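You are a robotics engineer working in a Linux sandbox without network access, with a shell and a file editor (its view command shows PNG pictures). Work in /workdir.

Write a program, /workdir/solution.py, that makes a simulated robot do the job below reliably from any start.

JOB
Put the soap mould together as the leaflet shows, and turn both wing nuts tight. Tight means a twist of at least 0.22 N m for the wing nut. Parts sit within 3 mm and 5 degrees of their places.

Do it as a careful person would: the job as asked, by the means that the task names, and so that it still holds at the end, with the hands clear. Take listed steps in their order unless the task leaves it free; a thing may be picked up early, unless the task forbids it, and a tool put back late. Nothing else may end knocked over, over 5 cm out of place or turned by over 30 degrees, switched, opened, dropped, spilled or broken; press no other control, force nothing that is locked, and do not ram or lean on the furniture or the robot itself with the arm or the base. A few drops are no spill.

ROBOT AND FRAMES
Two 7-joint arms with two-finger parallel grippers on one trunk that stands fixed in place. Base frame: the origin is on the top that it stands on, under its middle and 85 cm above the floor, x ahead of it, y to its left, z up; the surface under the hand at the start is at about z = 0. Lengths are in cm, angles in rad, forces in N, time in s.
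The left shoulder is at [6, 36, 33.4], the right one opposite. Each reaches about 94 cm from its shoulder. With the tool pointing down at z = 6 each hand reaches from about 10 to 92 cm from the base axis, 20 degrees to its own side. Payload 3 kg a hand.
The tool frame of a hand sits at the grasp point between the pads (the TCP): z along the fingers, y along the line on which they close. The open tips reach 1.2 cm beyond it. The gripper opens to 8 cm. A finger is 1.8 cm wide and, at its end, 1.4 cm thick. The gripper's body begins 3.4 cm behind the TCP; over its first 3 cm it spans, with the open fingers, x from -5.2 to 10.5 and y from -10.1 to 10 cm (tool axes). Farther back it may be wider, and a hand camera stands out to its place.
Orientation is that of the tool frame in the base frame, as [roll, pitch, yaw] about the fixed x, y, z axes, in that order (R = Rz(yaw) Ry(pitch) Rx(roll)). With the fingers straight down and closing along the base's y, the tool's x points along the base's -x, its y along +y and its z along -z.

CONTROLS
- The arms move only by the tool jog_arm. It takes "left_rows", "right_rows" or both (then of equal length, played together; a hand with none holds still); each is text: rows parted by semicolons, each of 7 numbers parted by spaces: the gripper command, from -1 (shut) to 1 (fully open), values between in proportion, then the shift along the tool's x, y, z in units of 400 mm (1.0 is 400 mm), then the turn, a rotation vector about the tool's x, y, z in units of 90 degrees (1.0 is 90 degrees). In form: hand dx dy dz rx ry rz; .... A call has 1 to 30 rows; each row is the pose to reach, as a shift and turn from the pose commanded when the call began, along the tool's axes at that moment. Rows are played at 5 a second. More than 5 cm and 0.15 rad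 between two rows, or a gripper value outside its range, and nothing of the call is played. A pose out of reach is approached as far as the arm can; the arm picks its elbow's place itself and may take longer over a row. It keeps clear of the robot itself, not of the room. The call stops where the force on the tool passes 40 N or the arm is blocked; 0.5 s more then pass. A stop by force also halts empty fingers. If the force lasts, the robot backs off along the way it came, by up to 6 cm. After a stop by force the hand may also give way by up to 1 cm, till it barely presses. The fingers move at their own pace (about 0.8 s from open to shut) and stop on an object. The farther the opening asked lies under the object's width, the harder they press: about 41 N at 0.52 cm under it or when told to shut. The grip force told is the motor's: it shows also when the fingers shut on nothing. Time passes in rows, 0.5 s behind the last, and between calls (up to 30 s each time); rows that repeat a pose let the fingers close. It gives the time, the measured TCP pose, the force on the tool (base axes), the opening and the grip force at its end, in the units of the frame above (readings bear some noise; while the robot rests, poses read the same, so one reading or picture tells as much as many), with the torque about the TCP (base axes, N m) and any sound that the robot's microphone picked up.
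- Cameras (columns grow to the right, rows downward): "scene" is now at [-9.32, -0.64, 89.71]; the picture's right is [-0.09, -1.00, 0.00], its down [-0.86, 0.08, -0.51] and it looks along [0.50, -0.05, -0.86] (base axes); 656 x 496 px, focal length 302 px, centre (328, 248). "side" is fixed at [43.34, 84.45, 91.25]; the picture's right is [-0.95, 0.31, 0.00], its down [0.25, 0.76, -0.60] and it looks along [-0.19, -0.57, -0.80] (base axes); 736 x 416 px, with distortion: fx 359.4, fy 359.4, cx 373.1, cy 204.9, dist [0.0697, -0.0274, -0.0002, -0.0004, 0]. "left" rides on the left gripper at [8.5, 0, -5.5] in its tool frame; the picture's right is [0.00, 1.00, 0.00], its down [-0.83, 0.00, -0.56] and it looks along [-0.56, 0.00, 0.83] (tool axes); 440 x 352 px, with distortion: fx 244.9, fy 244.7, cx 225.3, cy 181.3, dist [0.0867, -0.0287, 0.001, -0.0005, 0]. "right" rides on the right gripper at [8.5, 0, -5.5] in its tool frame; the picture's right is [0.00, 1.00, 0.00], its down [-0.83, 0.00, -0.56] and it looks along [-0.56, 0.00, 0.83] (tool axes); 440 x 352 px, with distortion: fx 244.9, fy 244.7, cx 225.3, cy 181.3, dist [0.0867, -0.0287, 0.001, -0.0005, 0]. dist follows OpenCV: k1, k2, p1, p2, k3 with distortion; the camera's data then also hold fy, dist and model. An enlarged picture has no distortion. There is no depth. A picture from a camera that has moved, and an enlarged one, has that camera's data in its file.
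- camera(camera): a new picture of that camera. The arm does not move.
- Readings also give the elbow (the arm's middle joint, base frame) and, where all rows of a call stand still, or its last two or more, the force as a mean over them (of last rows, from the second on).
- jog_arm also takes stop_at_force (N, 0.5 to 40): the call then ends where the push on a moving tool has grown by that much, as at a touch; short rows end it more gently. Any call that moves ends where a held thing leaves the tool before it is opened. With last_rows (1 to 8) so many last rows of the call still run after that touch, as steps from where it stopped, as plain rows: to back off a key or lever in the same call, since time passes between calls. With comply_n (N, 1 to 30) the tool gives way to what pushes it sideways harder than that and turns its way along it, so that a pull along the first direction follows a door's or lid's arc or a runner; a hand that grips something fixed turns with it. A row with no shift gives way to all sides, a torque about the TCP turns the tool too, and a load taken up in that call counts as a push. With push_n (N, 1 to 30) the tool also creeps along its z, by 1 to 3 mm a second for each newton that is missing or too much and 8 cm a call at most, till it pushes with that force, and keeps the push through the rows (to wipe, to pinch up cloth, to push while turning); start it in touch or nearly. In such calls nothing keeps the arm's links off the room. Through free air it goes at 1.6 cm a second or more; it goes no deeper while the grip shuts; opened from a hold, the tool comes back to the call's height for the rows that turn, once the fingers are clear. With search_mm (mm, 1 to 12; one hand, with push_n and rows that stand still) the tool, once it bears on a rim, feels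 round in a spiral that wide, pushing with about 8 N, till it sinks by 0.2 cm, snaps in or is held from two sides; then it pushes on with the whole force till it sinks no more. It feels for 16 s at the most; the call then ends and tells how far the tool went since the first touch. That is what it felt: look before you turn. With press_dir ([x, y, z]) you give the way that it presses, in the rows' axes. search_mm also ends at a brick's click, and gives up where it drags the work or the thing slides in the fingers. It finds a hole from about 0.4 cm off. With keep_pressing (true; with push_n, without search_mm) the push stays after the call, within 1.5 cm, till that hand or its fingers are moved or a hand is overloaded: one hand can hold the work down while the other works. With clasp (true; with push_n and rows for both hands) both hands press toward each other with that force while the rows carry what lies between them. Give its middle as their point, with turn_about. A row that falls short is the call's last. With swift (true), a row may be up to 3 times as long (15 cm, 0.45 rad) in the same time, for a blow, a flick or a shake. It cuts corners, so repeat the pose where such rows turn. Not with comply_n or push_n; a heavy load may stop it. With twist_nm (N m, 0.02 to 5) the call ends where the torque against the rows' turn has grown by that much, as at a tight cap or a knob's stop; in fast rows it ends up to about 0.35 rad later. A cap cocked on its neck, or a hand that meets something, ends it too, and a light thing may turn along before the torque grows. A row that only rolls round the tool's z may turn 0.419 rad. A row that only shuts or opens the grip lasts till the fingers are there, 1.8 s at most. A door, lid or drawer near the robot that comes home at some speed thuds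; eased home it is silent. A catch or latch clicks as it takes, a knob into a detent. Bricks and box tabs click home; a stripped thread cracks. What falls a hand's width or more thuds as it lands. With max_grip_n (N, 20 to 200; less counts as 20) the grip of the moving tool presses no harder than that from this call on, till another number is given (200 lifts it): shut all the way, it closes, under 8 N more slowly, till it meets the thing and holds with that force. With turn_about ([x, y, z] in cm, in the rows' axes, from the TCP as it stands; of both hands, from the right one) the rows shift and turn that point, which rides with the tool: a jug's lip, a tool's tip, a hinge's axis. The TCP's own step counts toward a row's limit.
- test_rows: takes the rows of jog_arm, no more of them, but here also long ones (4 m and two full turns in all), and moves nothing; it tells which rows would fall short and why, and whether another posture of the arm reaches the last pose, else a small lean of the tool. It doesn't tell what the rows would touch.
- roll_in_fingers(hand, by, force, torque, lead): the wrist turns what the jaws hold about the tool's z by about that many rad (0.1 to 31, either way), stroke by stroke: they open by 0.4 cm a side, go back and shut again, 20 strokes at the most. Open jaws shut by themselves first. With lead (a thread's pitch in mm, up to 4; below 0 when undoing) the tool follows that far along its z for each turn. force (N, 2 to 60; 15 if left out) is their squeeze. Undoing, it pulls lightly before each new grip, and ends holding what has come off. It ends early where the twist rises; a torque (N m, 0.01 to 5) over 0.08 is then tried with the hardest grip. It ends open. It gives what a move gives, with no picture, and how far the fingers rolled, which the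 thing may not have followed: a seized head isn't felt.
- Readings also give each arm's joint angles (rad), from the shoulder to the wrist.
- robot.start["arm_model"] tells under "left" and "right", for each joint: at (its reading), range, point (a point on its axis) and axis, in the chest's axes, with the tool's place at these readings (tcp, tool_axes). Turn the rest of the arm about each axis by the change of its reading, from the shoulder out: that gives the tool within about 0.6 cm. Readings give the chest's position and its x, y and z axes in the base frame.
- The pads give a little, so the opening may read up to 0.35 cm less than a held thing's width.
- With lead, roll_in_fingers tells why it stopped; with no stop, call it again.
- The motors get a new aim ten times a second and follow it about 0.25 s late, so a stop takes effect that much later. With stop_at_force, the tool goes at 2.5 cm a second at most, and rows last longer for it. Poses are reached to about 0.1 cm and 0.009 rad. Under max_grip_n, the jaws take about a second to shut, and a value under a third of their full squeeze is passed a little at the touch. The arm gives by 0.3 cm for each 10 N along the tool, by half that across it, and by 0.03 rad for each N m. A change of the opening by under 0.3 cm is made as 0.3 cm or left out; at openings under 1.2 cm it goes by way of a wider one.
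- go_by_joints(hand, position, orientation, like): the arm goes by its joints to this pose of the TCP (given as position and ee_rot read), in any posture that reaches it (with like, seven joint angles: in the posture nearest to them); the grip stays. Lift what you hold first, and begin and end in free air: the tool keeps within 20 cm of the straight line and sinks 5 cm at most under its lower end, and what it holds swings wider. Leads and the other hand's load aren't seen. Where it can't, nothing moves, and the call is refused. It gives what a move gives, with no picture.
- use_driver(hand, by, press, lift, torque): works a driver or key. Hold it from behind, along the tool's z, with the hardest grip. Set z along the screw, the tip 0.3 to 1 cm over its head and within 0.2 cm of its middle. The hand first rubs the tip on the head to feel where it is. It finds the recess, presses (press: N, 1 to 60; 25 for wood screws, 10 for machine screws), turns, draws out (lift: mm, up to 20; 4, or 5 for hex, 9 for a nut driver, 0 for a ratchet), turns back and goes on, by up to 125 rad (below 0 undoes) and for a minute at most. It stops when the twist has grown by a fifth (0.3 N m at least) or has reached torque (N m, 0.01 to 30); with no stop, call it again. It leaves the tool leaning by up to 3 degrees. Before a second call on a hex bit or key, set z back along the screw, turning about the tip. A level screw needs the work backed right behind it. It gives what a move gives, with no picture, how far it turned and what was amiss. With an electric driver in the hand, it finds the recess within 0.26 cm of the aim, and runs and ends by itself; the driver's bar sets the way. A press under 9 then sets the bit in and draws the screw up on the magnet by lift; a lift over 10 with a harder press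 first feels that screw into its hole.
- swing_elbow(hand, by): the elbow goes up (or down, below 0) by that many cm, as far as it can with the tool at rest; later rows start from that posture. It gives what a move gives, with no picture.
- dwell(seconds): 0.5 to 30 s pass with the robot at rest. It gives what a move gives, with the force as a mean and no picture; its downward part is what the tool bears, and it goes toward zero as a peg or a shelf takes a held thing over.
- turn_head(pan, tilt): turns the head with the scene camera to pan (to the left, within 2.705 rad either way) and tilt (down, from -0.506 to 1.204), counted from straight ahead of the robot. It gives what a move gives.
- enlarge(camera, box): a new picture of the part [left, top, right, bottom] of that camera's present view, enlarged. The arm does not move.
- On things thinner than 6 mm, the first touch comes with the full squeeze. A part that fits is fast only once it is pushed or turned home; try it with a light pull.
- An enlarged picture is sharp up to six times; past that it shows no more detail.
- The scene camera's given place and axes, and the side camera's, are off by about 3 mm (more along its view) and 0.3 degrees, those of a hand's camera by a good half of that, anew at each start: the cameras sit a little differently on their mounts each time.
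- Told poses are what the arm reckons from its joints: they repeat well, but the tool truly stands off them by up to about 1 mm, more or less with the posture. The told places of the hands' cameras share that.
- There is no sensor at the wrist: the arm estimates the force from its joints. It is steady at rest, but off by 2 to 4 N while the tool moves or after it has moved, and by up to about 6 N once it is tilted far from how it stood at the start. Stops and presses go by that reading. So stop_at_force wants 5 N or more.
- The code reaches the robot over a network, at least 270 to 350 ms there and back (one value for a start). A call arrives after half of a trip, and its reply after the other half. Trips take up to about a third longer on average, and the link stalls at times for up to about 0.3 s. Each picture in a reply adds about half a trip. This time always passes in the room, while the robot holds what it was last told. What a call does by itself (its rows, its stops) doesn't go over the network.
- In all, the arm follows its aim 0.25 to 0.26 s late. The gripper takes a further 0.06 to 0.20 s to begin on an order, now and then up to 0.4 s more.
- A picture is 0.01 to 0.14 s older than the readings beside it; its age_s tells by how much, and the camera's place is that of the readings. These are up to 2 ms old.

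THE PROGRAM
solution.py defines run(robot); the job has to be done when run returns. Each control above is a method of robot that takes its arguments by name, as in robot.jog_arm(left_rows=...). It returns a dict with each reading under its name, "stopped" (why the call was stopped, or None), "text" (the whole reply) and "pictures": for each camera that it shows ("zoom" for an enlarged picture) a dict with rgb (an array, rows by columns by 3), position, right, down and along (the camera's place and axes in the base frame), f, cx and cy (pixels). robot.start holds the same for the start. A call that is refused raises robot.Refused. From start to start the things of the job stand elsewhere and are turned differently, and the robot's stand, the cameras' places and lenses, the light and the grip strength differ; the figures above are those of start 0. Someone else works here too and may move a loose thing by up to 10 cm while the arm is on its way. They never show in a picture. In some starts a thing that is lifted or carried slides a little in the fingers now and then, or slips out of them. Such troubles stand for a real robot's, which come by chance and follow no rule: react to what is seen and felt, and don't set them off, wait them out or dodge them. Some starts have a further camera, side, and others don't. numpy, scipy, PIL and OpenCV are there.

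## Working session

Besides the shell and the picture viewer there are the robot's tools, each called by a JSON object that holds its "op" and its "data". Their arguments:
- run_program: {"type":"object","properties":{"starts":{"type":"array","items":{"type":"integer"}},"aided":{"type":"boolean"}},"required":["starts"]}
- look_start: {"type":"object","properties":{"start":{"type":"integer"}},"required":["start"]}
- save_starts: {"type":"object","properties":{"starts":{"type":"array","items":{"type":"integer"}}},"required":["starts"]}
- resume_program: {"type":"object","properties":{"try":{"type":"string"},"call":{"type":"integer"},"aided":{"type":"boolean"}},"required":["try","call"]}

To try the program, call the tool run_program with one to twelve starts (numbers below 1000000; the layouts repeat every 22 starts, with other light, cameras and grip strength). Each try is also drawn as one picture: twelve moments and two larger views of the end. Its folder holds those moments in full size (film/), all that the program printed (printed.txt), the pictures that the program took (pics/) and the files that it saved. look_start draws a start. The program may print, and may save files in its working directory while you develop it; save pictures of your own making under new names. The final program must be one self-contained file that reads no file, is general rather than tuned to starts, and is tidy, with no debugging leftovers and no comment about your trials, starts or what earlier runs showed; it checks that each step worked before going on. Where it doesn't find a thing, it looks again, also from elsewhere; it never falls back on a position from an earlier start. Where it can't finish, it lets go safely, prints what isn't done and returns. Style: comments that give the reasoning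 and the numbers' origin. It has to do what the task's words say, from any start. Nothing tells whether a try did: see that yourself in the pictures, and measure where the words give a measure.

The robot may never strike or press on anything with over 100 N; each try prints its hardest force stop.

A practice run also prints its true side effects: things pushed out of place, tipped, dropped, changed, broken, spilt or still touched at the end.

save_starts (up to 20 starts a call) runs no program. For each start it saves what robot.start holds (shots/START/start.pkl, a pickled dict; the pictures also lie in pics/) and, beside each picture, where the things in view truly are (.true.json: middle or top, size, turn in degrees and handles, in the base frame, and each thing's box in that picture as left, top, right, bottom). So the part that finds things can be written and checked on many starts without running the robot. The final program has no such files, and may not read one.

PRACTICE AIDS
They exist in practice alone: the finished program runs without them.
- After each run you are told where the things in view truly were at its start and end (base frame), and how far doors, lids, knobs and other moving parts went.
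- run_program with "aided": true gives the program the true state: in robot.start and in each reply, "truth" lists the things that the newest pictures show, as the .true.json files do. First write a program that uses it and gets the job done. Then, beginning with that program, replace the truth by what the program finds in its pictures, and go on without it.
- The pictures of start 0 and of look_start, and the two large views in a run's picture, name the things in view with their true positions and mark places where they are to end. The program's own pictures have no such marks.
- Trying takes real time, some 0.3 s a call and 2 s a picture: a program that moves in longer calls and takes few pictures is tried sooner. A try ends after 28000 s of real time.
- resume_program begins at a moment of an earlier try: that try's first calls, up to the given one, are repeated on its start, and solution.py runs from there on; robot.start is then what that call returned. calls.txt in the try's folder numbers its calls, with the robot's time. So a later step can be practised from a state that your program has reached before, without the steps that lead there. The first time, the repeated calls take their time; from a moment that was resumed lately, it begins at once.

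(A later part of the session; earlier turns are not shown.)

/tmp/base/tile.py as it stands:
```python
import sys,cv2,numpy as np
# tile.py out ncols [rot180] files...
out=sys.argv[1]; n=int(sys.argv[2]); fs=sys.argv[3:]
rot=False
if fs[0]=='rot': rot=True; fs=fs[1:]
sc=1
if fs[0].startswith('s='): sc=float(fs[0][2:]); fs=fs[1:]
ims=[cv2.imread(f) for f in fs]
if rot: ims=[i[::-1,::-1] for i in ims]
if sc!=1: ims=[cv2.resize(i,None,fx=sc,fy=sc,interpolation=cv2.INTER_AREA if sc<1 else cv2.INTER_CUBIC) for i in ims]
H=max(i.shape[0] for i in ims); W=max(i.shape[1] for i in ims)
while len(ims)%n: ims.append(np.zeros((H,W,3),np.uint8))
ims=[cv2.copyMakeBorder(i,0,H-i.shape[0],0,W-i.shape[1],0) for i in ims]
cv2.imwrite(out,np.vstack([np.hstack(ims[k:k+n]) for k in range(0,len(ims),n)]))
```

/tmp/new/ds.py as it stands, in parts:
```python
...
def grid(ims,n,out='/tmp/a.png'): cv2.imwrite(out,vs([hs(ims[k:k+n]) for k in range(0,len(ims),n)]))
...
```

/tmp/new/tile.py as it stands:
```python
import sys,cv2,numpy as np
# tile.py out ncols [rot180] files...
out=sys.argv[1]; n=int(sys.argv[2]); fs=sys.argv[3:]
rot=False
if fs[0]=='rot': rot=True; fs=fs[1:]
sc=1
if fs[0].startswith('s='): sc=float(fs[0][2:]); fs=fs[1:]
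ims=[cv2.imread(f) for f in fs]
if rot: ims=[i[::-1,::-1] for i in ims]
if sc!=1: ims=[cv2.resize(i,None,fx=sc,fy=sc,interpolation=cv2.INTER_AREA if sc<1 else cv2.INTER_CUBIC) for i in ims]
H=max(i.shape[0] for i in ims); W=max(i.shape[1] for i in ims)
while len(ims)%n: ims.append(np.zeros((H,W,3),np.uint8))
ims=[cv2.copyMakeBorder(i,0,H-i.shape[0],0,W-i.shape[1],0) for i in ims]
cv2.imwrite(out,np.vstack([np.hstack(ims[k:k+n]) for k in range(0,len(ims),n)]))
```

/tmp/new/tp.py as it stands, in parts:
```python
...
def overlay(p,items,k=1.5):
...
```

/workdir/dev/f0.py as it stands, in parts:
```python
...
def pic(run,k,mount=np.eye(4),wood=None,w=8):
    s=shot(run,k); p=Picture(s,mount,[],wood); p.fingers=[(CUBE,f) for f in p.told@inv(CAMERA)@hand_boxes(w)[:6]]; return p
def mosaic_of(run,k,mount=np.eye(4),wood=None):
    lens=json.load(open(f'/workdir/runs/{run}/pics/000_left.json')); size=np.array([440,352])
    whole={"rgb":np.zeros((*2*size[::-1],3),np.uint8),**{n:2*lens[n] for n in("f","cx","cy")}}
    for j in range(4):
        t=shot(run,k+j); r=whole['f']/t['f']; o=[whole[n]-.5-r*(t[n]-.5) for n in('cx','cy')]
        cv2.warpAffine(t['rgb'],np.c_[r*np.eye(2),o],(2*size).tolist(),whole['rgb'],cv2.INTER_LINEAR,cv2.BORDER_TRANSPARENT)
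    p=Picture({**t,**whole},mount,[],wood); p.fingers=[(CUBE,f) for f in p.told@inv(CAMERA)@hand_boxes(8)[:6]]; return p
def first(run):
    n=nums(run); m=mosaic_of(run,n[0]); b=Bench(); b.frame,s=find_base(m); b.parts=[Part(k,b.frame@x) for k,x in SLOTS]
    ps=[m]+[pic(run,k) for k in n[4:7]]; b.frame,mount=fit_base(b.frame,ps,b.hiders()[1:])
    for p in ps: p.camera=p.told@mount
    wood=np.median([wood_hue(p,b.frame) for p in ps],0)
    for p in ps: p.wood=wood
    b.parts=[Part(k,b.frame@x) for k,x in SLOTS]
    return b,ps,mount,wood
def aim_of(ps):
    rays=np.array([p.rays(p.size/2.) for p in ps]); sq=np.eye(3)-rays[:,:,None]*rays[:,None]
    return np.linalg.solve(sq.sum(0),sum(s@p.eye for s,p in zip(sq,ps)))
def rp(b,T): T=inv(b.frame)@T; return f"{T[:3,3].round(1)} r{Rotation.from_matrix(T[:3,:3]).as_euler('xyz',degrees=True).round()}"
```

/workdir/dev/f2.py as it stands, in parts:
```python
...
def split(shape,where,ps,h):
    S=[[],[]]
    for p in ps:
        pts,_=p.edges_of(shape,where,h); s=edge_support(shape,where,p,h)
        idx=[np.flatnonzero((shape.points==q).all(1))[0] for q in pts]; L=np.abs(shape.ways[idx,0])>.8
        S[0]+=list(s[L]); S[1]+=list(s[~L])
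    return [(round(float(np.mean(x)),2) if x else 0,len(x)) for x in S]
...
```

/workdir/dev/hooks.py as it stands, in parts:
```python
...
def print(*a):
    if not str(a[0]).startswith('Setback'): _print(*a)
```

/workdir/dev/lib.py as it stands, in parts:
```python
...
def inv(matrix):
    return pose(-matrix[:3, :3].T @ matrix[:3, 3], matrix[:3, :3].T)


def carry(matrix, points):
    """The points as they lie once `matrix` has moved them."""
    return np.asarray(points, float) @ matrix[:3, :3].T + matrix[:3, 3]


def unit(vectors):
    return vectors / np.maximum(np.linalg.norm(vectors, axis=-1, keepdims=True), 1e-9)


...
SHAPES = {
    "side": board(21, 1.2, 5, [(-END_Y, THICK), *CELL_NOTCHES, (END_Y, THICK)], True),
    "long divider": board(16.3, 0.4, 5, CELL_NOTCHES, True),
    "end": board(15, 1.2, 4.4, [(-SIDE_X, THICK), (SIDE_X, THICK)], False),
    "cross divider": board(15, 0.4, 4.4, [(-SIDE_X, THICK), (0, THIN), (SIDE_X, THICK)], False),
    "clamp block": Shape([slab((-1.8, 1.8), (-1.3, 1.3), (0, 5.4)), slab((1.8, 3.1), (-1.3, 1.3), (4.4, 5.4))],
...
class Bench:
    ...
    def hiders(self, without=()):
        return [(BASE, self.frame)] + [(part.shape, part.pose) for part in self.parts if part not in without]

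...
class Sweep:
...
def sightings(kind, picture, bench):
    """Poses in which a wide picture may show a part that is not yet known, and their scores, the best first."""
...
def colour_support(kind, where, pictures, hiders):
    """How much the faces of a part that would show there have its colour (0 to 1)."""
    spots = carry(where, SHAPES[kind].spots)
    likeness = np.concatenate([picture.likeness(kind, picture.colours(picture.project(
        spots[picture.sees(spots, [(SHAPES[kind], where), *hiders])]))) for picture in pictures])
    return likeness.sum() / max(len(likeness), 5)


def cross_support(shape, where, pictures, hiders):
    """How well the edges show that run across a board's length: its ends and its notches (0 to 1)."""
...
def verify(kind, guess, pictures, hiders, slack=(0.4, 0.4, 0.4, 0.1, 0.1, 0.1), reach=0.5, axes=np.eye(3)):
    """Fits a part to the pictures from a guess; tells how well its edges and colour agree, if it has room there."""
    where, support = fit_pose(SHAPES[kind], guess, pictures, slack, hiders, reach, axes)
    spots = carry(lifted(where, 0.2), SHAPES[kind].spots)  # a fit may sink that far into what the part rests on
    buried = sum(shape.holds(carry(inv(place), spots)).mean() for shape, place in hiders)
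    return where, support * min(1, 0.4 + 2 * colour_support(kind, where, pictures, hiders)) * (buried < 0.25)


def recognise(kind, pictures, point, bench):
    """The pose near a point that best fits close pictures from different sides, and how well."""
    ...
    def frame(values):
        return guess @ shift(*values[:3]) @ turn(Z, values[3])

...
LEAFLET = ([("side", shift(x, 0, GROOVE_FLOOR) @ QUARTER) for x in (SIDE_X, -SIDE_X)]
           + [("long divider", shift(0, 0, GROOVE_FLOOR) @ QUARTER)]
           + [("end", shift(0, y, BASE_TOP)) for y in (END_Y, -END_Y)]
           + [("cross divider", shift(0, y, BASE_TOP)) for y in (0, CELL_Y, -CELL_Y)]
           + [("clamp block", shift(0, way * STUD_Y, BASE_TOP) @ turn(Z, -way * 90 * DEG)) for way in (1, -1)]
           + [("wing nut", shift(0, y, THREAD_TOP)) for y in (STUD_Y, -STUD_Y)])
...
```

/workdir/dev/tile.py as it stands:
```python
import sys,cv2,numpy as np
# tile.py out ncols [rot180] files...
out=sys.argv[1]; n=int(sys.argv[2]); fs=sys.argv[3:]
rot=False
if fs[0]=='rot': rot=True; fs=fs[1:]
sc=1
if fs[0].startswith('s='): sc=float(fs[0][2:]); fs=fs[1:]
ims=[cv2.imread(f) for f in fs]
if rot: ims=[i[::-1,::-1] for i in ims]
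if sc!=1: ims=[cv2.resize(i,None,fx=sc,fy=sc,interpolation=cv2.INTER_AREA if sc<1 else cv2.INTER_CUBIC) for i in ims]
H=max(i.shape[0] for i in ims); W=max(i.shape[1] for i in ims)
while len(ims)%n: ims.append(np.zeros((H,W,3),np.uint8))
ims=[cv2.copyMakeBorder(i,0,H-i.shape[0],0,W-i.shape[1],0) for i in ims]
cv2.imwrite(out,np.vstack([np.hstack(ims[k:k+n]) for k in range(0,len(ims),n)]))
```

View /workdir/runs/058_start205/film.png

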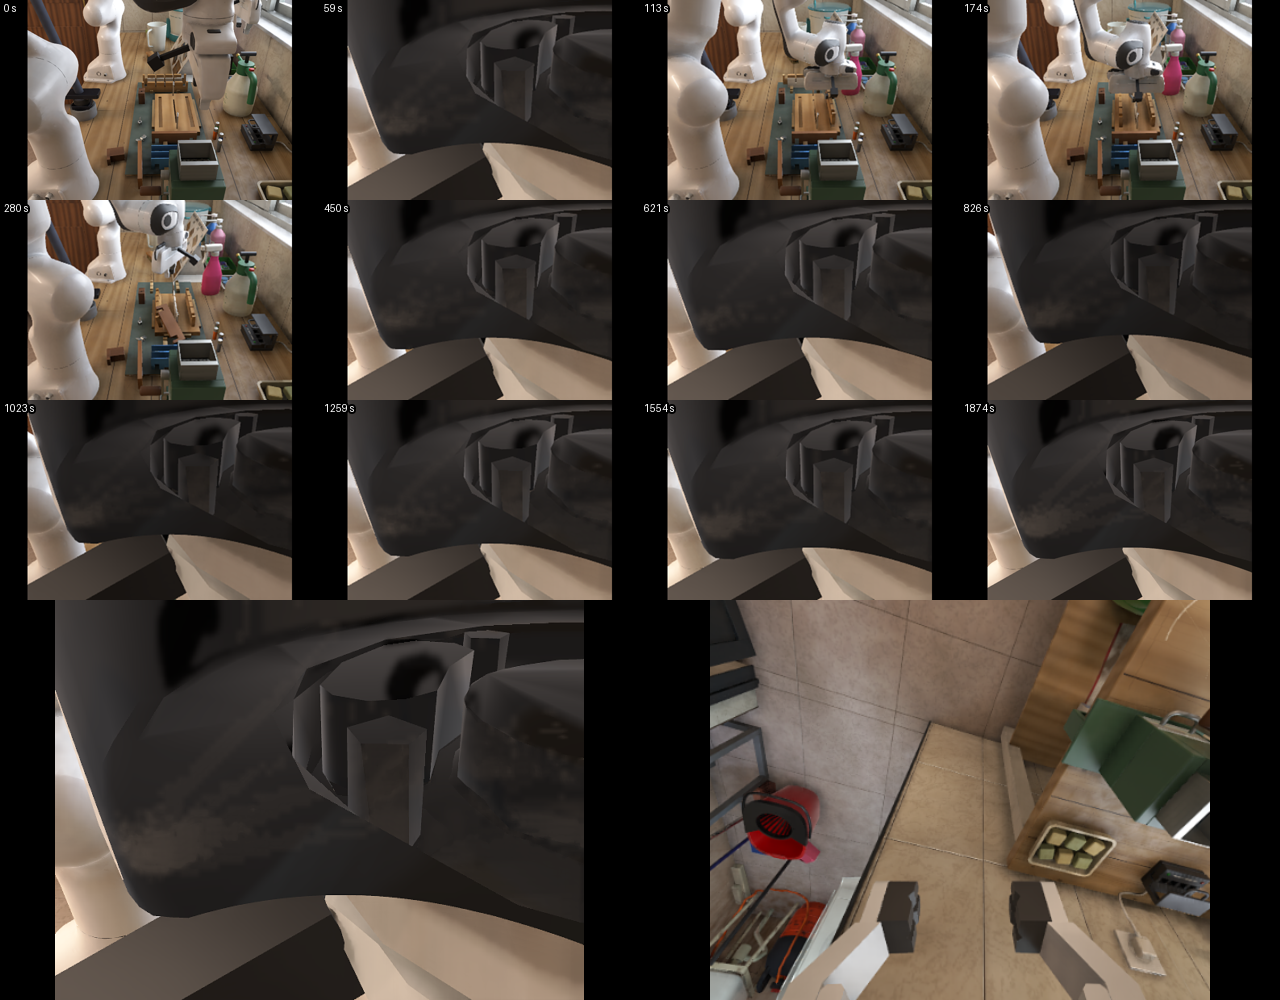

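```bash
cd /workdir && ls runs/058_start205/pics | grep zoom.png | tr -d '_zom.png' | tr '\n' ' '; awk '{printf "%s:%s:%s ", $1,$2,substr($4,1,3)}' runs/058_start205/calls.txt | cut -c1-100 >/dev/null; python - <<'EOF'
L=[l.split() for l in open('/workdir/runs/058_start205/calls.txt')]
s=''
for l in L[100:520]:
    s+= {'jog_arm':'j','enlarge':f' [{l[0]}@{float(l[1]):.0f}]','go_by_joints':'g'}.get(l[3],l[3])
print(s)
EOF
```

```text
006 007 008 009 012 014 017 020 022 025 028 031 033 036 038 041 043 050 052 055 058 070 072 075 082 086 097 099 101 1022 1024 1026 108 112 123 125 127 135 143 154 156 159 163 165 166 167 168 171 173 180 183 185 187 190 194 195 196 197 200 202 204 206 208 209 210 211 214 216 218 220 223 224 225 226 228 230 232 235 238 248 250 252 260 262 270 272 288 290 298 301 303 305 307 312 313 314 315 317 319 325 328 331 333 335 339 340 341 342 344 346 348 351 354 362 364 366 374 376 384 386 400 402 408 411 413 416 418 422 423 424 425 427 429 431 433 435 436 437 438 441 443 445 447 449 451 453 454 455 456 458 460 462 464 466 469 471 472 473 474 476 478 481 489 491 493 501 503 510 512 527 529 532 535 537 538 539 540 542 544 547 556 558 560 566 571 578 581 588 590 592 597 605 613 615 617 622 626 635 637 639 645 649 657 659 661 666 675 683 685 687 692 702 710 717 719 722 731 739 741 744 752 754 756 761 763 765 768 771 773 775 777 780 781 782 783 785 787 790 798 800 802 807 810 882 886 893 900 903 907 918 925 927 930 938 940 942 947 950  [101@176]j [103@178]jjjjjg [110@191]ggjggg [117@206]jjjjjgjg [126@222]g [128@226]gg [131@231]gg [134@236]g [136@242] [137@243] [138@243] [139@244]g [141@249]g [143@251]ggjgg [149@264]jg [152@268]g [154@272]g [156@277]g [158@281]ggg [162@291] [163@291] [164@292] [165@292]g [167@297]g [169@299]g [171@301]g [173@304]g [175@308]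 [176@308] [177@309] [178@309]g [180@314]g [182@320]g [184@327]g [186@328]g [188@332] [189@332] [190@333] [191@333]g [193@338]g [195@343]g [197@348]g [199@350]jg [202@356]jjjjjggg [211@370]j [213@372]j [215@374]jjjjjj [222@403]j [224@405]jjjjjj [231@434]j [233@436]jjjjjgggjjjjg [247@486]g [249@490]ggjggg [256@505]jg [259@511]g [261@514]g [263@517]g [265@520]ggg [269@530] [270@531] [271@531] [272@532]g [274@538]g [276@540]ggjgg [282@553]jg [285@557]g [287@560]g [289@565]g [291@568]ggg [295@578] [296@579] [297@579] [298@580]g [300@585]g [302@587]g [304@590]g [306@592]jg [309@598]jjjjjgg [317@612]j [319@614]j [321@616]jjjjjj [328@637]j [330@639]jjjjjj [337@673]j [339@675]jjjjjggjjjjg [352@714]g [354@719]ggjgg [360@733]jg [363@738]g [365@740]g [367@744]g [369@747]ggg [373@757] [374@758] [375@758] [376@758]g [378@764]g [380@766]g [382@769]g [384@774]g [386@778] [387@779] [388@780] [389@780]g [391@785]g [393@791]g [395@798]g [397@800]g [399@803]g [401@806]g [403@809] [404@810] [405@810] [406@811]g [408@816]g [410@817]g [412@820]g [414@822]g [416@824]g [418@827]g [420@831] [421@831] [422@832] [423@832]g [425@837]g [427@839]jg [430@843]jjjjjgg [438@857]j [440@858]j [442@860]jjjjjj [449@878]j [451@880]jjjjjj [458@907]j [460@909]jjjjjgggjjjjg [474@958]g [476@962]gg [479@968]g [481@971]g [483@975] [484@975] [485@976] [486@976]g [488@981]g [490@985]jg [493@991]jjjjjggg [502@1006]j [504@1007]j [506@1009]jjjjj [512@1021]jgg [516@1027]jjjj
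```

```bash
cd /workdir && P=runs/058_start205/pics; dev/py dev/tile.py /tmp/a.png 4 s=0.9 $P/{156,159,171,173,180,183,185,187,190,200,204,208,228,230,232,235,238,248,252,262}_zoom.png
```

```text
(no output)
```

View /tmp/a.png

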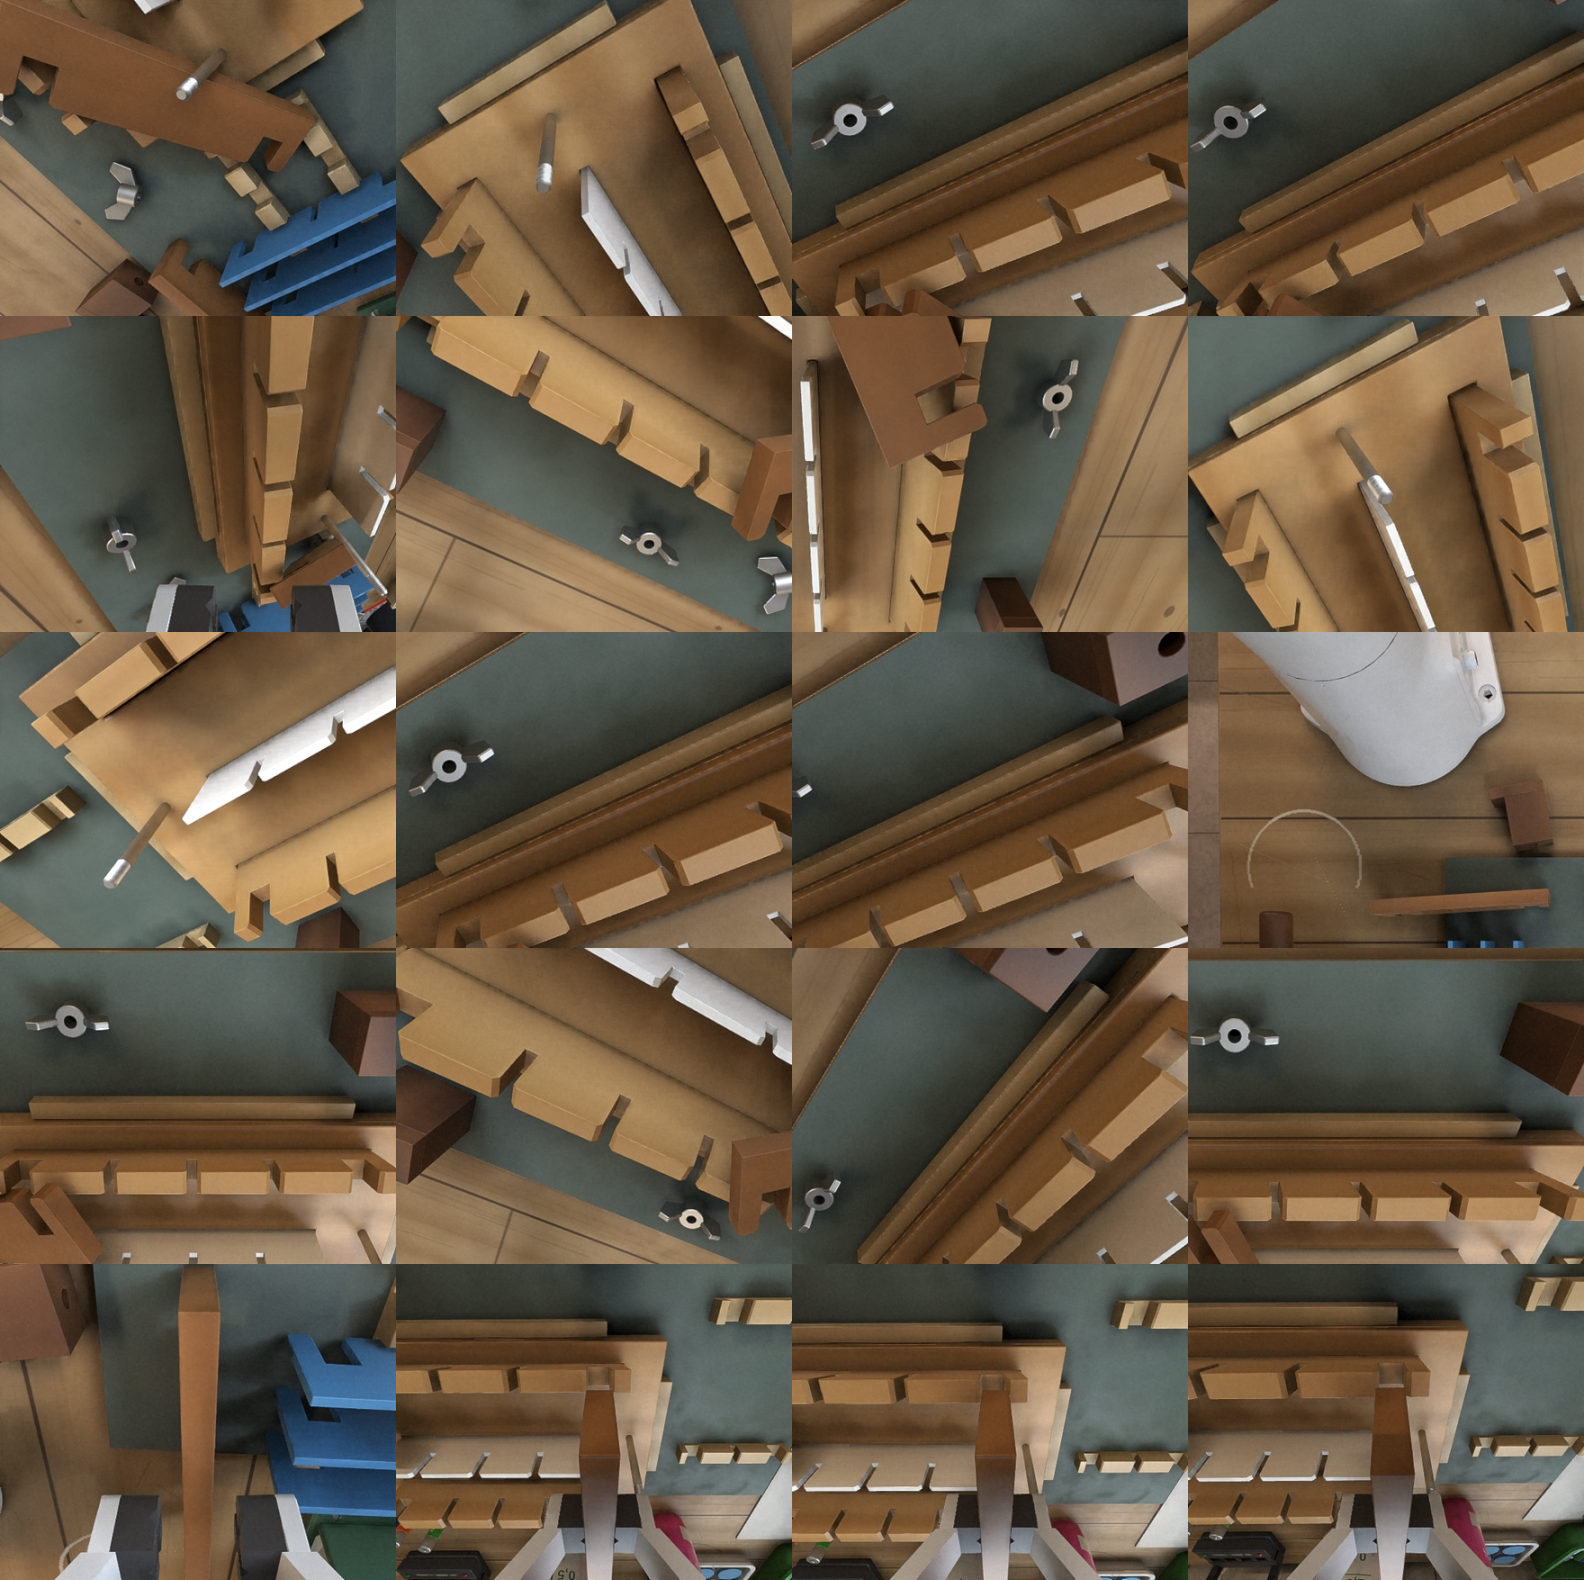

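```bash
cd /workdir && cat > dev/g5.py <<'EOF'
from f0 import *
run='058_start205'; b,ps,ml,wl=first(run)
for p,(k,s) in zip([b.parts[0],b.parts[2],b.parts[1]],LEAFLET[:3]): p.pose=b.frame@s; p.seat=s
b.parts=[p for p in b.parts if p.kind!='end']
sh=SHAPES['end']; ims=[]
for ks in ((154,156),(171,173),(183,185),(200,202),(204,206),(216,218),(228,230),(232,235)):
    pp=[pic(run,k,ml,wl) for k in ks]; pt=aim_of(pp)
    w,s=recognise('end',pp,pt,b)
    print(ks,carry(inv(b.frame),pt).round(1),round(s,2),rp(b,w),'cross',round(cross_support(sh,w,pp,b.hiders()),2),'colour',round(colour_support('end',w,pp,b.hiders()),2))
    ims+=[overlay(p,[(sh,w,b.hiders())],.9) for p in pp]
grid(ims,4)
EOF
dev/py dev/g5.py
```

```text
(154, 156) [ -2.5 -14.    8. ] 0.7 [ -4.7 -12.7   5.4] r[ 86. -25. 116.] cross 0.7 colour 0.62
(171, 173) [-8.2 -0.9  1.6] 0.39 [-8.9 -1.3  3.2] r[  37.  -22. -107.] cross 0.18 colour 0.34
(183, 185) [-11.4  -1.1   0.9] 0.4 [-8.5 -1.6  1.6] r[-17.  -9. -87.] cross 0.36 colour 0.13
(200, 202) [-8.3 -0.6  0.7] 0.32 [-9.5 -1.9  3.7] r[ 23.   2. -89.] cross 0.07 colour 0.08
(204, 206) [-8.3  3.4  1.3] 0.43 [-8.4  2.2  2.7] r[ 28.  -1. -91.] cross 0.11 colour 0.32
(216, 218) [-11.1   1.2   5.4] 0.48 [-10.4   2.4   5.2] r[ 40.   0. -90.] cross 0.08 colour 0.28
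(228, 230) [-8.9  0.9  2.2] 0.26 [-10.1  -0.8   5. ] r[153.   7.  85.] cross 0.16 colour 0.21
(232, 235) [-8.8  2.6  0.6] 0.53 [-9.   2.2  3.1] r[ 30.  -7. -94.] cross 0.03 colour 0.26
```

View /tmp/a.png

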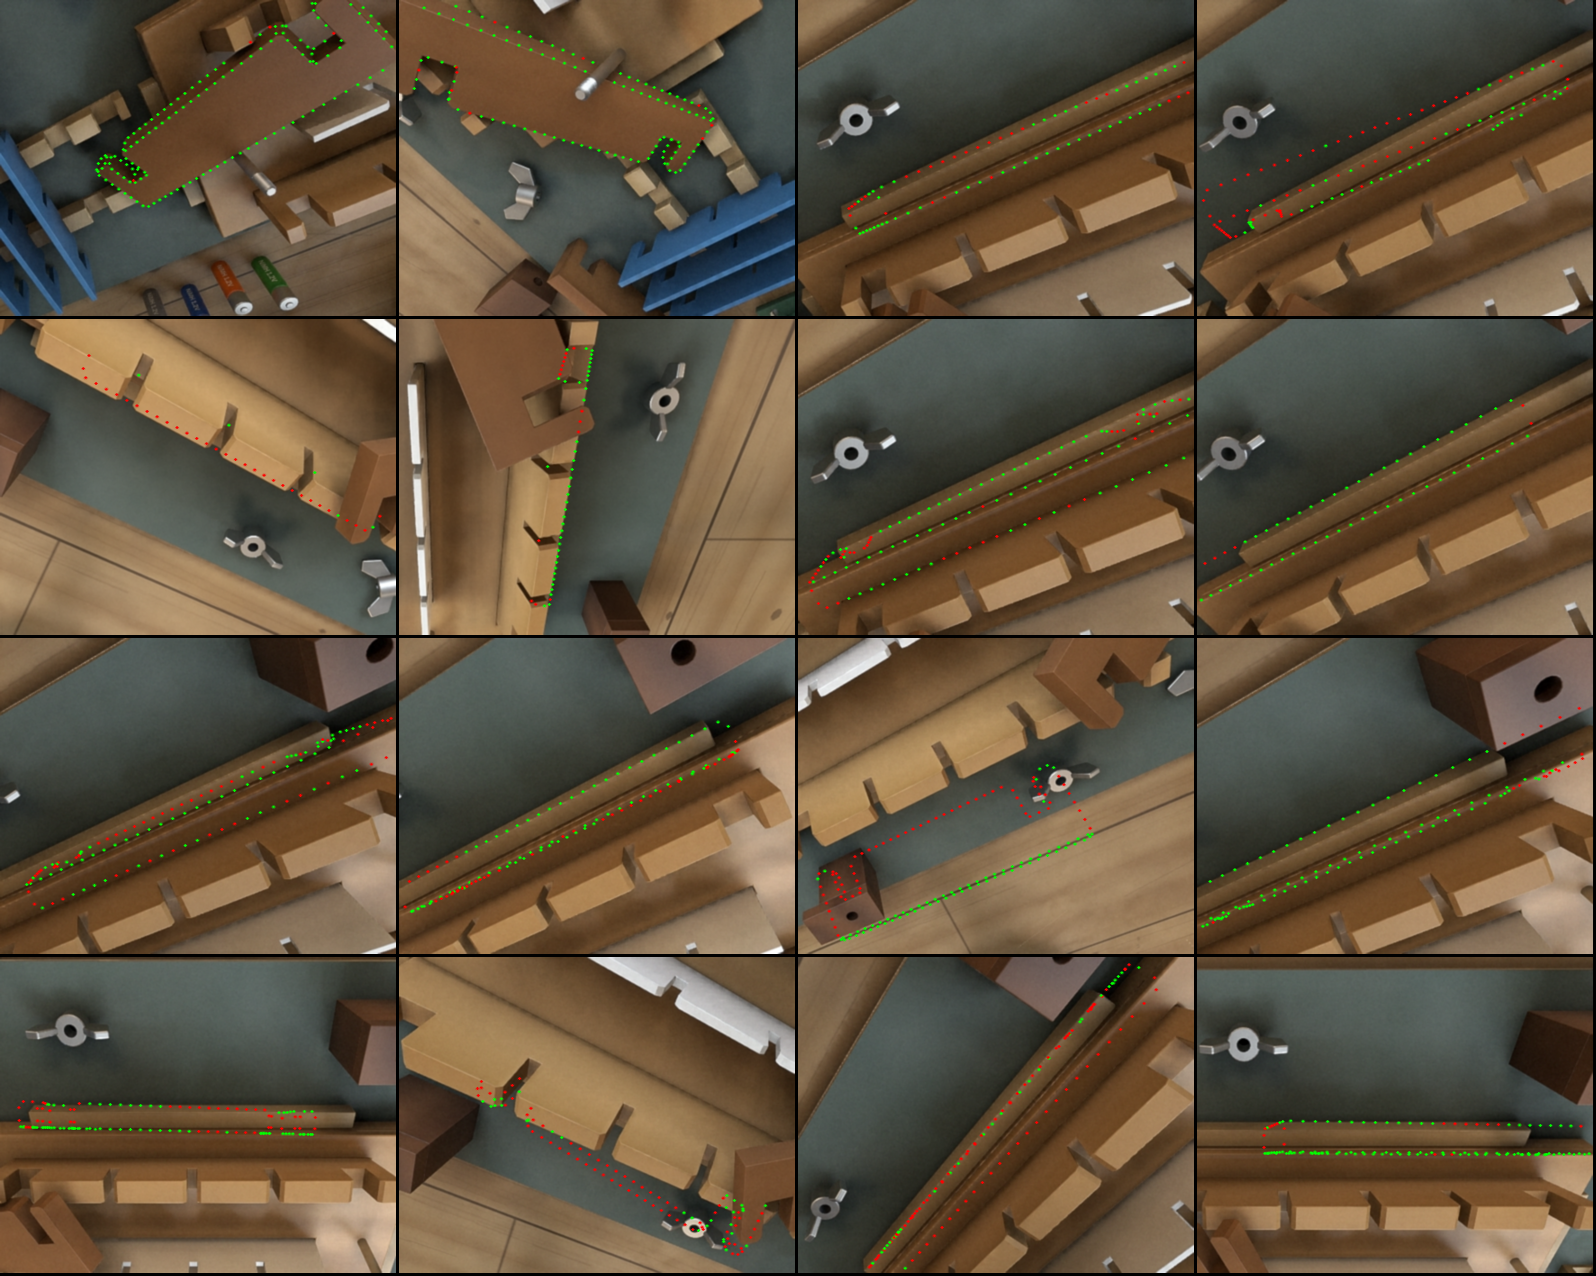

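```bash
cd /workdir && cat > dev/g6.py <<'EOF'
from f0 import *
import time,lib
run='058_start205'; b,ps,ml,wl=first(run)
for p,(k,s) in zip([b.parts[0],b.parts[2],b.parts[1]],LEAFLET[:3]): p.pose=b.frame@s; p.seat=s
b.parts=[p for p in b.parts if p.kind!='end']
sh=SHAPES['end']
pp=[pic(run,k,ml,wl) for k in (154,156)]
r=sh.size/2; d=16+r; lee=min(.4,.7-r/d)
c=[[carry(p.told,d*unit(np.array([a,-.1,1]))) for a in (0,-lee,lee)] for p in pp]
pt=min(((np.linalg.norm(x-y),x) for x in c[0] for y in c[1]),key=lambda t:t[0]); print(pt[0],carry(inv(b.frame),pt[1])); pt=pt[1]
t=time.time(); w,s=recognise('end',pp,pt,b); print(round(s,2),rp(b,w),time.time()-t)
w0,_=recognise('end',pp,aim_of(pp),b); true=carry(w0,sh.middle); print('true middle',carry(inv(b.frame),true))
for k in (165,194,208,223):
    m=mosaic_of(run,k,ml,wl); t=time.time()
    f=sightings('end',m,b); print(k,round(time.time()-t,1),[(carry(inv(b.frame)@w,sh.middle).round().tolist(),round(float(s),2)) for w,s in f[:7]], 'true',round(verify('end',w0,[m],b.hiders())[1],2))
EOF
dev/py dev/g6.py
```

```text
0.11859429619676039 [ -2.64 -14.68   9.29]
0.23 [ -0.3 -14.8  13.1] r[174.  24.  10.] 0.6784951686859131
true middle [ -2.69 -11.78   5.53]
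165 2.5 [([-12.0, -28.0, 2.0], 0.6), ([-8.0, -2.0, 3.0], 0.57), ([-8.0, 2.0, 3.0], 0.44), ([-4.0, -13.0, 5.0], 0.41), ([-1.0, -0.0, 5.0], 0.36), ([-9.0, 13.0, 2.0], 0.31), ([-13.0, -21.0, 2.0], 0.31)] true 0.67
194 2.5 [([-12.0, -28.0, 2.0], 0.6), ([-8.0, -2.0, 2.0], 0.6), ([-8.0, 2.0, 3.0], 0.59), ([-1.0, -1.0, 5.0], 0.35), ([-7.0, -11.0, 9.0], 0.32), ([1.0, -14.0, 5.0], 0.31), ([-13.0, -21.0, 3.0], 0.31)] true 0.68
208 2.1 [([-13.0, -28.0, 2.0], 0.54), ([-12.0, -31.0, 2.0], 0.46), ([-9.0, 4.0, 1.0], 0.42), ([-8.0, -0.0, 10.0], 0.42), ([-13.0, -23.0, 2.0], 0.42), ([-5.0, -11.0, 9.0], 0.36), ([-9.0, 10.0, 2.0], 0.32)] true 0.59
223 2.1 [([-8.0, 0.0, 5.0], 0.66), ([-8.0, 2.0, 3.0], 0.48), ([-9.0, -6.0, 2.0], 0.41), ([-8.0, 4.0, 9.0], 0.41), ([-9.0, 14.0, 5.0], 0.38), ([-1.0, 2.0, 9.0], 0.35), ([-5.0, -15.0, 2.0], 0.33)] true 0.52
```

```bash
cd /workdir && cat > dev/g7.py <<'EOF'
from f0 import *
import sys
runs=sorted(r.split('/')[-1] for r in glob.glob('/workdir/runs/05[1-8]_start*'))
runs=[r for r in runs if len(glob.glob(f'/workdir/runs/{r}/pics/*_zoom.png'))>20][int(sys.argv[1])::2]
play=(0.3,0.05,0.02,0.02,0.005,0.005)
for run in runs:
    try: b,ps,ml,wl=first(run)
    except Exception as e: print(run,'x'); continue
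    m=ps[0]; keep=[]; out=[]
    for p in b.parts:
        w,s=verify(p.kind,p.pose,[m],b.hiders((p,)),play,.3)
        if s>.37: keep.append(p)
        if p.kind in('side','end'): out.append(f"{p.kind[0]} {s:.2f}/{cross_support(p.shape,w,[m],b.hiders((p,))):.2f}")
    b.parts=keep; o2=[]
    for kind in ('side','end'):
        f=sightings(kind,m,b); miss=2-sum(p.kind==kind for p in keep)
        o2.append(f"{kind[0]}{miss}:"+' '.join(f"{s:.2f}/{cross_support(SHAPES[kind],w,[m],b.hiders()):.2f}" for w,s in f[:3]))
    print(run[-8:],' '.join(out),'|',' | '.join(o2),flush=True)
EOF
(dev/py dev/g7.py 0 > /tmp/g7a.txt & sleep 1; PYTHONPATH=dev:$PYTHONPATH python dev/g7.py 1 > /tmp/g7b.txt; wait); cat /tmp/g7a.txt /tmp/g7b.txt | awk '{$1="";print}' | sort -k10,10 -k14,14 | cut -c1-130 | head -60
```

```text
 s 0.62/0.51 s 0.56/0.47 e 0.72/0.71 e 0.07/0.08 | s0:0.47/0.53 0.42/0.38 0.39/0.04 | e1:0.63/0.58 0.49/0.18 0.38/0.30
 s 0.60/0.53 s 0.55/0.45 e 0.72/0.56 e 0.72/0.60 | s0:0.57/0.00 0.51/0.33 0.47/0.15 | e0:0.33/0.17 0.33/0.20 0.32/0.05
 s 0.64/0.56 s 0.66/0.54 e 0.76/0.67 e 0.75/0.68 | s0:0.58/0.16 0.58/0.25 0.57/0.14 | e0:0.41/0.07 0.38/0.07 0.35/0.03
 s 0.62/0.53 s 0.57/0.50 e 0.73/0.66 e 0.73/0.67 | s0:0.58/0.17 0.53/0.11 0.52/0.03 | e0:0.36/0.02 0.35/0.04 0.32/0.30
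 s 0.64/0.55 s 0.59/0.52 e 0.75/0.68 e 0.74/0.69 | s0:0.59/0.00 0.45/0.46 0.45/0.32 | e0:0.39/0.00 0.23/0.00 0.22/0.10
 s 0.64/0.55 s 0.59/0.52 e 0.75/0.68 e 0.74/0.69 | s0:0.59/0.00 0.45/0.46 0.44/0.29 | e0:0.40/0.11 0.23/0.00 0.22/0.12
 s 0.68/0.60 s 0.63/0.55 e 0.06/0.01 e 0.74/0.73 | s0:0.59/0.17 0.50/0.21 0.43/0.11 | e1:0.46/0.02 0.45/0.00 0.44/0.00
 s 0.65/0.58 s 0.60/0.52 e 0.75/0.63 e 0.75/0.65 | s0:0.60/0.00 0.50/0.27 0.50/0.64 | e0:0.35/0.06 0.34/0.17 0.31/0.31
 s 0.65/0.58 s 0.68/0.54 e 0.77/0.63 e 0.79/0.71 | s0:0.60/0.11 0.57/0.42 0.49/0.16 | e0:0.40/0.00 0.36/0.10 0.33/0.11
 s 0.60/0.49 s 0.52/0.45 e 0.29/0.00 e 0.72/0.68 | s0:0.60/0.13 0.58/0.12 0.58/0.07 | e1:0.61/0.55 0.40/0.17 0.38/0.15
 s 0.59/0.51 s 0.54/0.44 e 0.71/0.56 e 0.72/0.61 | s0:0.60/0.16 0.57/0.24 0.43/0.04 | e0:0.29/0.02 0.29/0.33 0.23/0.09
 s 0.63/0.55 s 0.59/0.49 e 0.75/0.66 e 0.04/0.06 | s0:0.60/0.18 0.57/0.19 0.56/0.17 | e1:0.56/0.47 0.39/0.07 0.38/0.08
 s 0.63/0.53 s 0.56/0.46 e 0.71/0.68 e 0.73/0.68 | s0:0.60/0.40 0.60/0.13 0.57/0.18 | e0:0.40/0.10 0.31/0.12 0.29/0.09
 s 0.60/0.51 s 0.52/0.46 e 0.69/0.66 e 0.72/0.70 | s0:0.61/0.08 0.60/0.21 0.53/0.00 | e0:0.44/0.17 0.36/0.23 0.32/0.18
 s 0.66/0.58 s 0.68/0.54 e 0.77/0.67 e 0.74/0.63 | s0:0.61/0.17 0.57/0.45 0.57/0.18 | e0:0.36/0.10 0.32/0.28 0.26/0.18
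 s 0.65/0.58 s 0.61/0.52 e 0.74/0.60 e 0.77/0.66 | s0:0.61/0.17 0.56/0.18 0.55/0.14 | e0:0.39/0.32 0.35/0.02 0.34/0.23
 s 0.62/0.52 s 0.58/0.50 e 0.04/0.00 e 0.73/0.73 | s0:0.61/0.31 0.58/0.18 0.53/0.18 | e1:0.53/0.44 0.38/0.46 0.32/0.14
 s 0.66/0.57 s 0.62/0.55 e 0.75/0.72 e 0.75/0.74 | s0:0.62/0.03 0.55/0.00 0.45/0.23 | e0:0.47/0.09 0.43/0.10 0.33/0.26
 s 0.65/0.55 s 0.60/0.53 e 0.75/0.74 e 0.77/0.73 | s0:0.62/0.06 0.58/0.13 0.53/0.00 | e0:0.45/0.04 0.30/0.31 0.30/0.26
 s 0.60/0.52 s 0.50/0.46 e 0.69/0.68 e 0.03/0.04 | s0:0.62/0.15 0.57/0.13 0.42/0.17 | e1:0.54/0.36 0.42/0.17 0.38/0.28
 s 0.67/0.59 s 0.68/0.57 e 0.79/0.69 e 0.77/0.72 | s0:0.62/0.17 0.61/0.26 0.44/0.40 | e0:0.49/0.33 0.37/0.03 0.34/0.32
 s 0.67/0.59 s 0.65/0.56 e 0.79/0.67 e 0.76/0.68 | s0:0.62/0.19 0.61/0.27 0.59/0.14 | e0:0.42/0.22 0.33/0.44 0.31/0.08
 s 0.64/0.57 s 0.60/0.52 e 0.73/0.72 e 0.05/0.06 | s0:0.62/0.19 0.53/0.02 0.45/0.41 | e1:0.58/0.39 0.44/0.18 0.39/0.15
 s 0.60/0.51 s 0.53/0.48 e 0.08/0.19 e 0.70/0.67 | s0:0.63/0.04 0.40/0.15 0.38/0.24 | e1:0.54/0.34 0.42/0.17 0.38/0.05
 s 0.64/0.55 s 0.60/0.52 e 0.30/0.08 e 0.76/0.73 | s0:0.63/0.10 0.60/0.44 0.53/0.39 | e1:0.65/0.64 0.49/0.10 0.43/0.11
 s 0.66/0.59 s 0.62/0.53 e 0.78/0.64 e 0.78/0.65 | s0:0.64/0.01 0.61/0.00 0.46/0.14 | e0:0.48/0.58 0.46/0.00 0.35/0.02
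 s 0.62/0.52 s 0.61/0.55 e 0.76/0.72 e 0.75/0.73 | s0:0.64/0.08 0.64/0.22 0.56/0.00 | e0:0.43/0.17 0.39/0.20 0.34/0.18
 s 0.62/0.52 s 0.61/0.54 e 0.76/0.72 e 0.75/0.73 | s0:0.64/0.08 0.64/0.23 0.57/0.00 | e0:0.44/0.17 0.40/0.21 0.34/0.47
 s 0.64/0.55 s 0.48/0.50 e 0.60/0.33 e 0.02/0.00 | s0:0.64/0.83 0.64/0.61 0.63/0.13 | e1:0.50/0.43 0.48/0.00 0.38/0.31
 s 0.70/0.62 s 0.52/0.55 e 0.60/0.45 e 0.02/0.00 | s0:0.65/0.62 0.53/0.19 0.53/0.41 | e1:0.52/0.54 0.49/0.00 0.45/0.46
 s 0.67/0.59 s 0.62/0.54 e 0.77/0.72 e 0.76/0.72 | s0:0.66/0.12 0.59/0.25 0.56/0.17 | e0:0.45/0.18 0.41/0.19 0.34/0.36
 s 0.63/0.53 s 0.63/0.56 e 0.76/0.75 e 0.77/0.74 | s0:0.67/0.07 0.46/0.00 0.42/0.46 | e0:0.48/0.18 0.39/0.07 0.34/0.18
 s 0.63/0.51 s 0.49/0.51 e 0.56/0.49 e 0.72/0.51 | s0:0.67/0.13 0.56/0.16 0.46/0.45 | e0:0.47/0.18 0.44/0.70 0.35/0.37
 s 0.65/0.56 s 0.64/0.49 e 0.74/0.60 e 0.74/0.63 | s0:0.71/0.11 0.67/0.18 0.60/0.42 | e0:0.44/0.33 0.37/0.03 0.33/0.28
 s 0.62/0.52 s 0.45/0.45 e 0.50/0.51 e 0.66/0.44 | s0:0.72/0.12 0.64/0.15 0.54/0.15 | e0:0.46/0.18 0.41/0.68 0.32/0.35
 s 0.67/0.60 s 0.65/0.56 e 0.79/0.69 e 0.79/0.71 | s0:0.72/0.19 0.69/0.28 0.61/0.27 | e0:0.38/0.06 0.38/0.00 0.38/0.37
 s 0.63/0.53 s 0.62/0.53 e 0.77/0.68 e 0.76/0.66 | s0:0.73/0.18 0.62/0.09 0.57/0.15 | e0:0.41/0.00 0.37/0.02 0.34/0.42
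 s 0.62/0.54 s 0.56/0.47 e 0.73/0.62 e 0.73/0.62 | s0:0.75/0.11 0.62/0.03 0.59/0.27 | e0:0.39/0.08 0.35/0.00 0.34/0.45
 s 0.69/0.60 s 0.51/0.55 e 0.57/0.56 e 0.73/0.55 | s0:0.75/0.11 0.67/0.16 0.57/0.15 | e0:0.47/0.70 0.46/0.02 0.34/0.34
 s 0.63/0.53 s 0.48/0.48 e 0.63/0.54 e 0.68/0.47 | s0:0.75/0.44 0.64/0.18 0.56/0.16 | e0:0.44/0.18 0.42/0.70 0.33/0.27
 s 0.62/0.52 s 0.58/0.48 e 0.75/0.62 e 0.76/0.64 | s0:0.79/0.18 0.73/0.25 0.60/0.16 | e0:0.41/0.40 0.34/0.00 0.30/0.27
 s 0.63/0.55 s 0.58/0.51 e 0.74/0.72 e 0.74/0.69 | s0:0.79/0.21 0.68/0.00 0.61/0.08 | e0:0.48/0.17 0.42/0.09 0.36/0.50
 s 0.63/0.54 s 0.56/0.48 e 0.73/0.70 e 0.74/0.71 | s0:0.79/0.23 0.55/0.05 0.45/0.09 | e0:0.42/0.18 0.37/0.04 0.33/0.18
 s 0.64/0.56 s 0.59/0.50 e 0.73/0.70 e 0.74/0.71 | s0:0.80/0.21 0.69/0.07 0.63/0.06 | e0:0.46/0.18 0.38/0.21 0.34/0.47
 s 0.67/0.59 s 0.62/0.53 e 0.07/0.19 e 0.77/0.79 | s0:0.80/0.26 0.59/0.15 0.47/0.18 | e1:0.56/0.31 0.48/0.18 0.42/0.07
```

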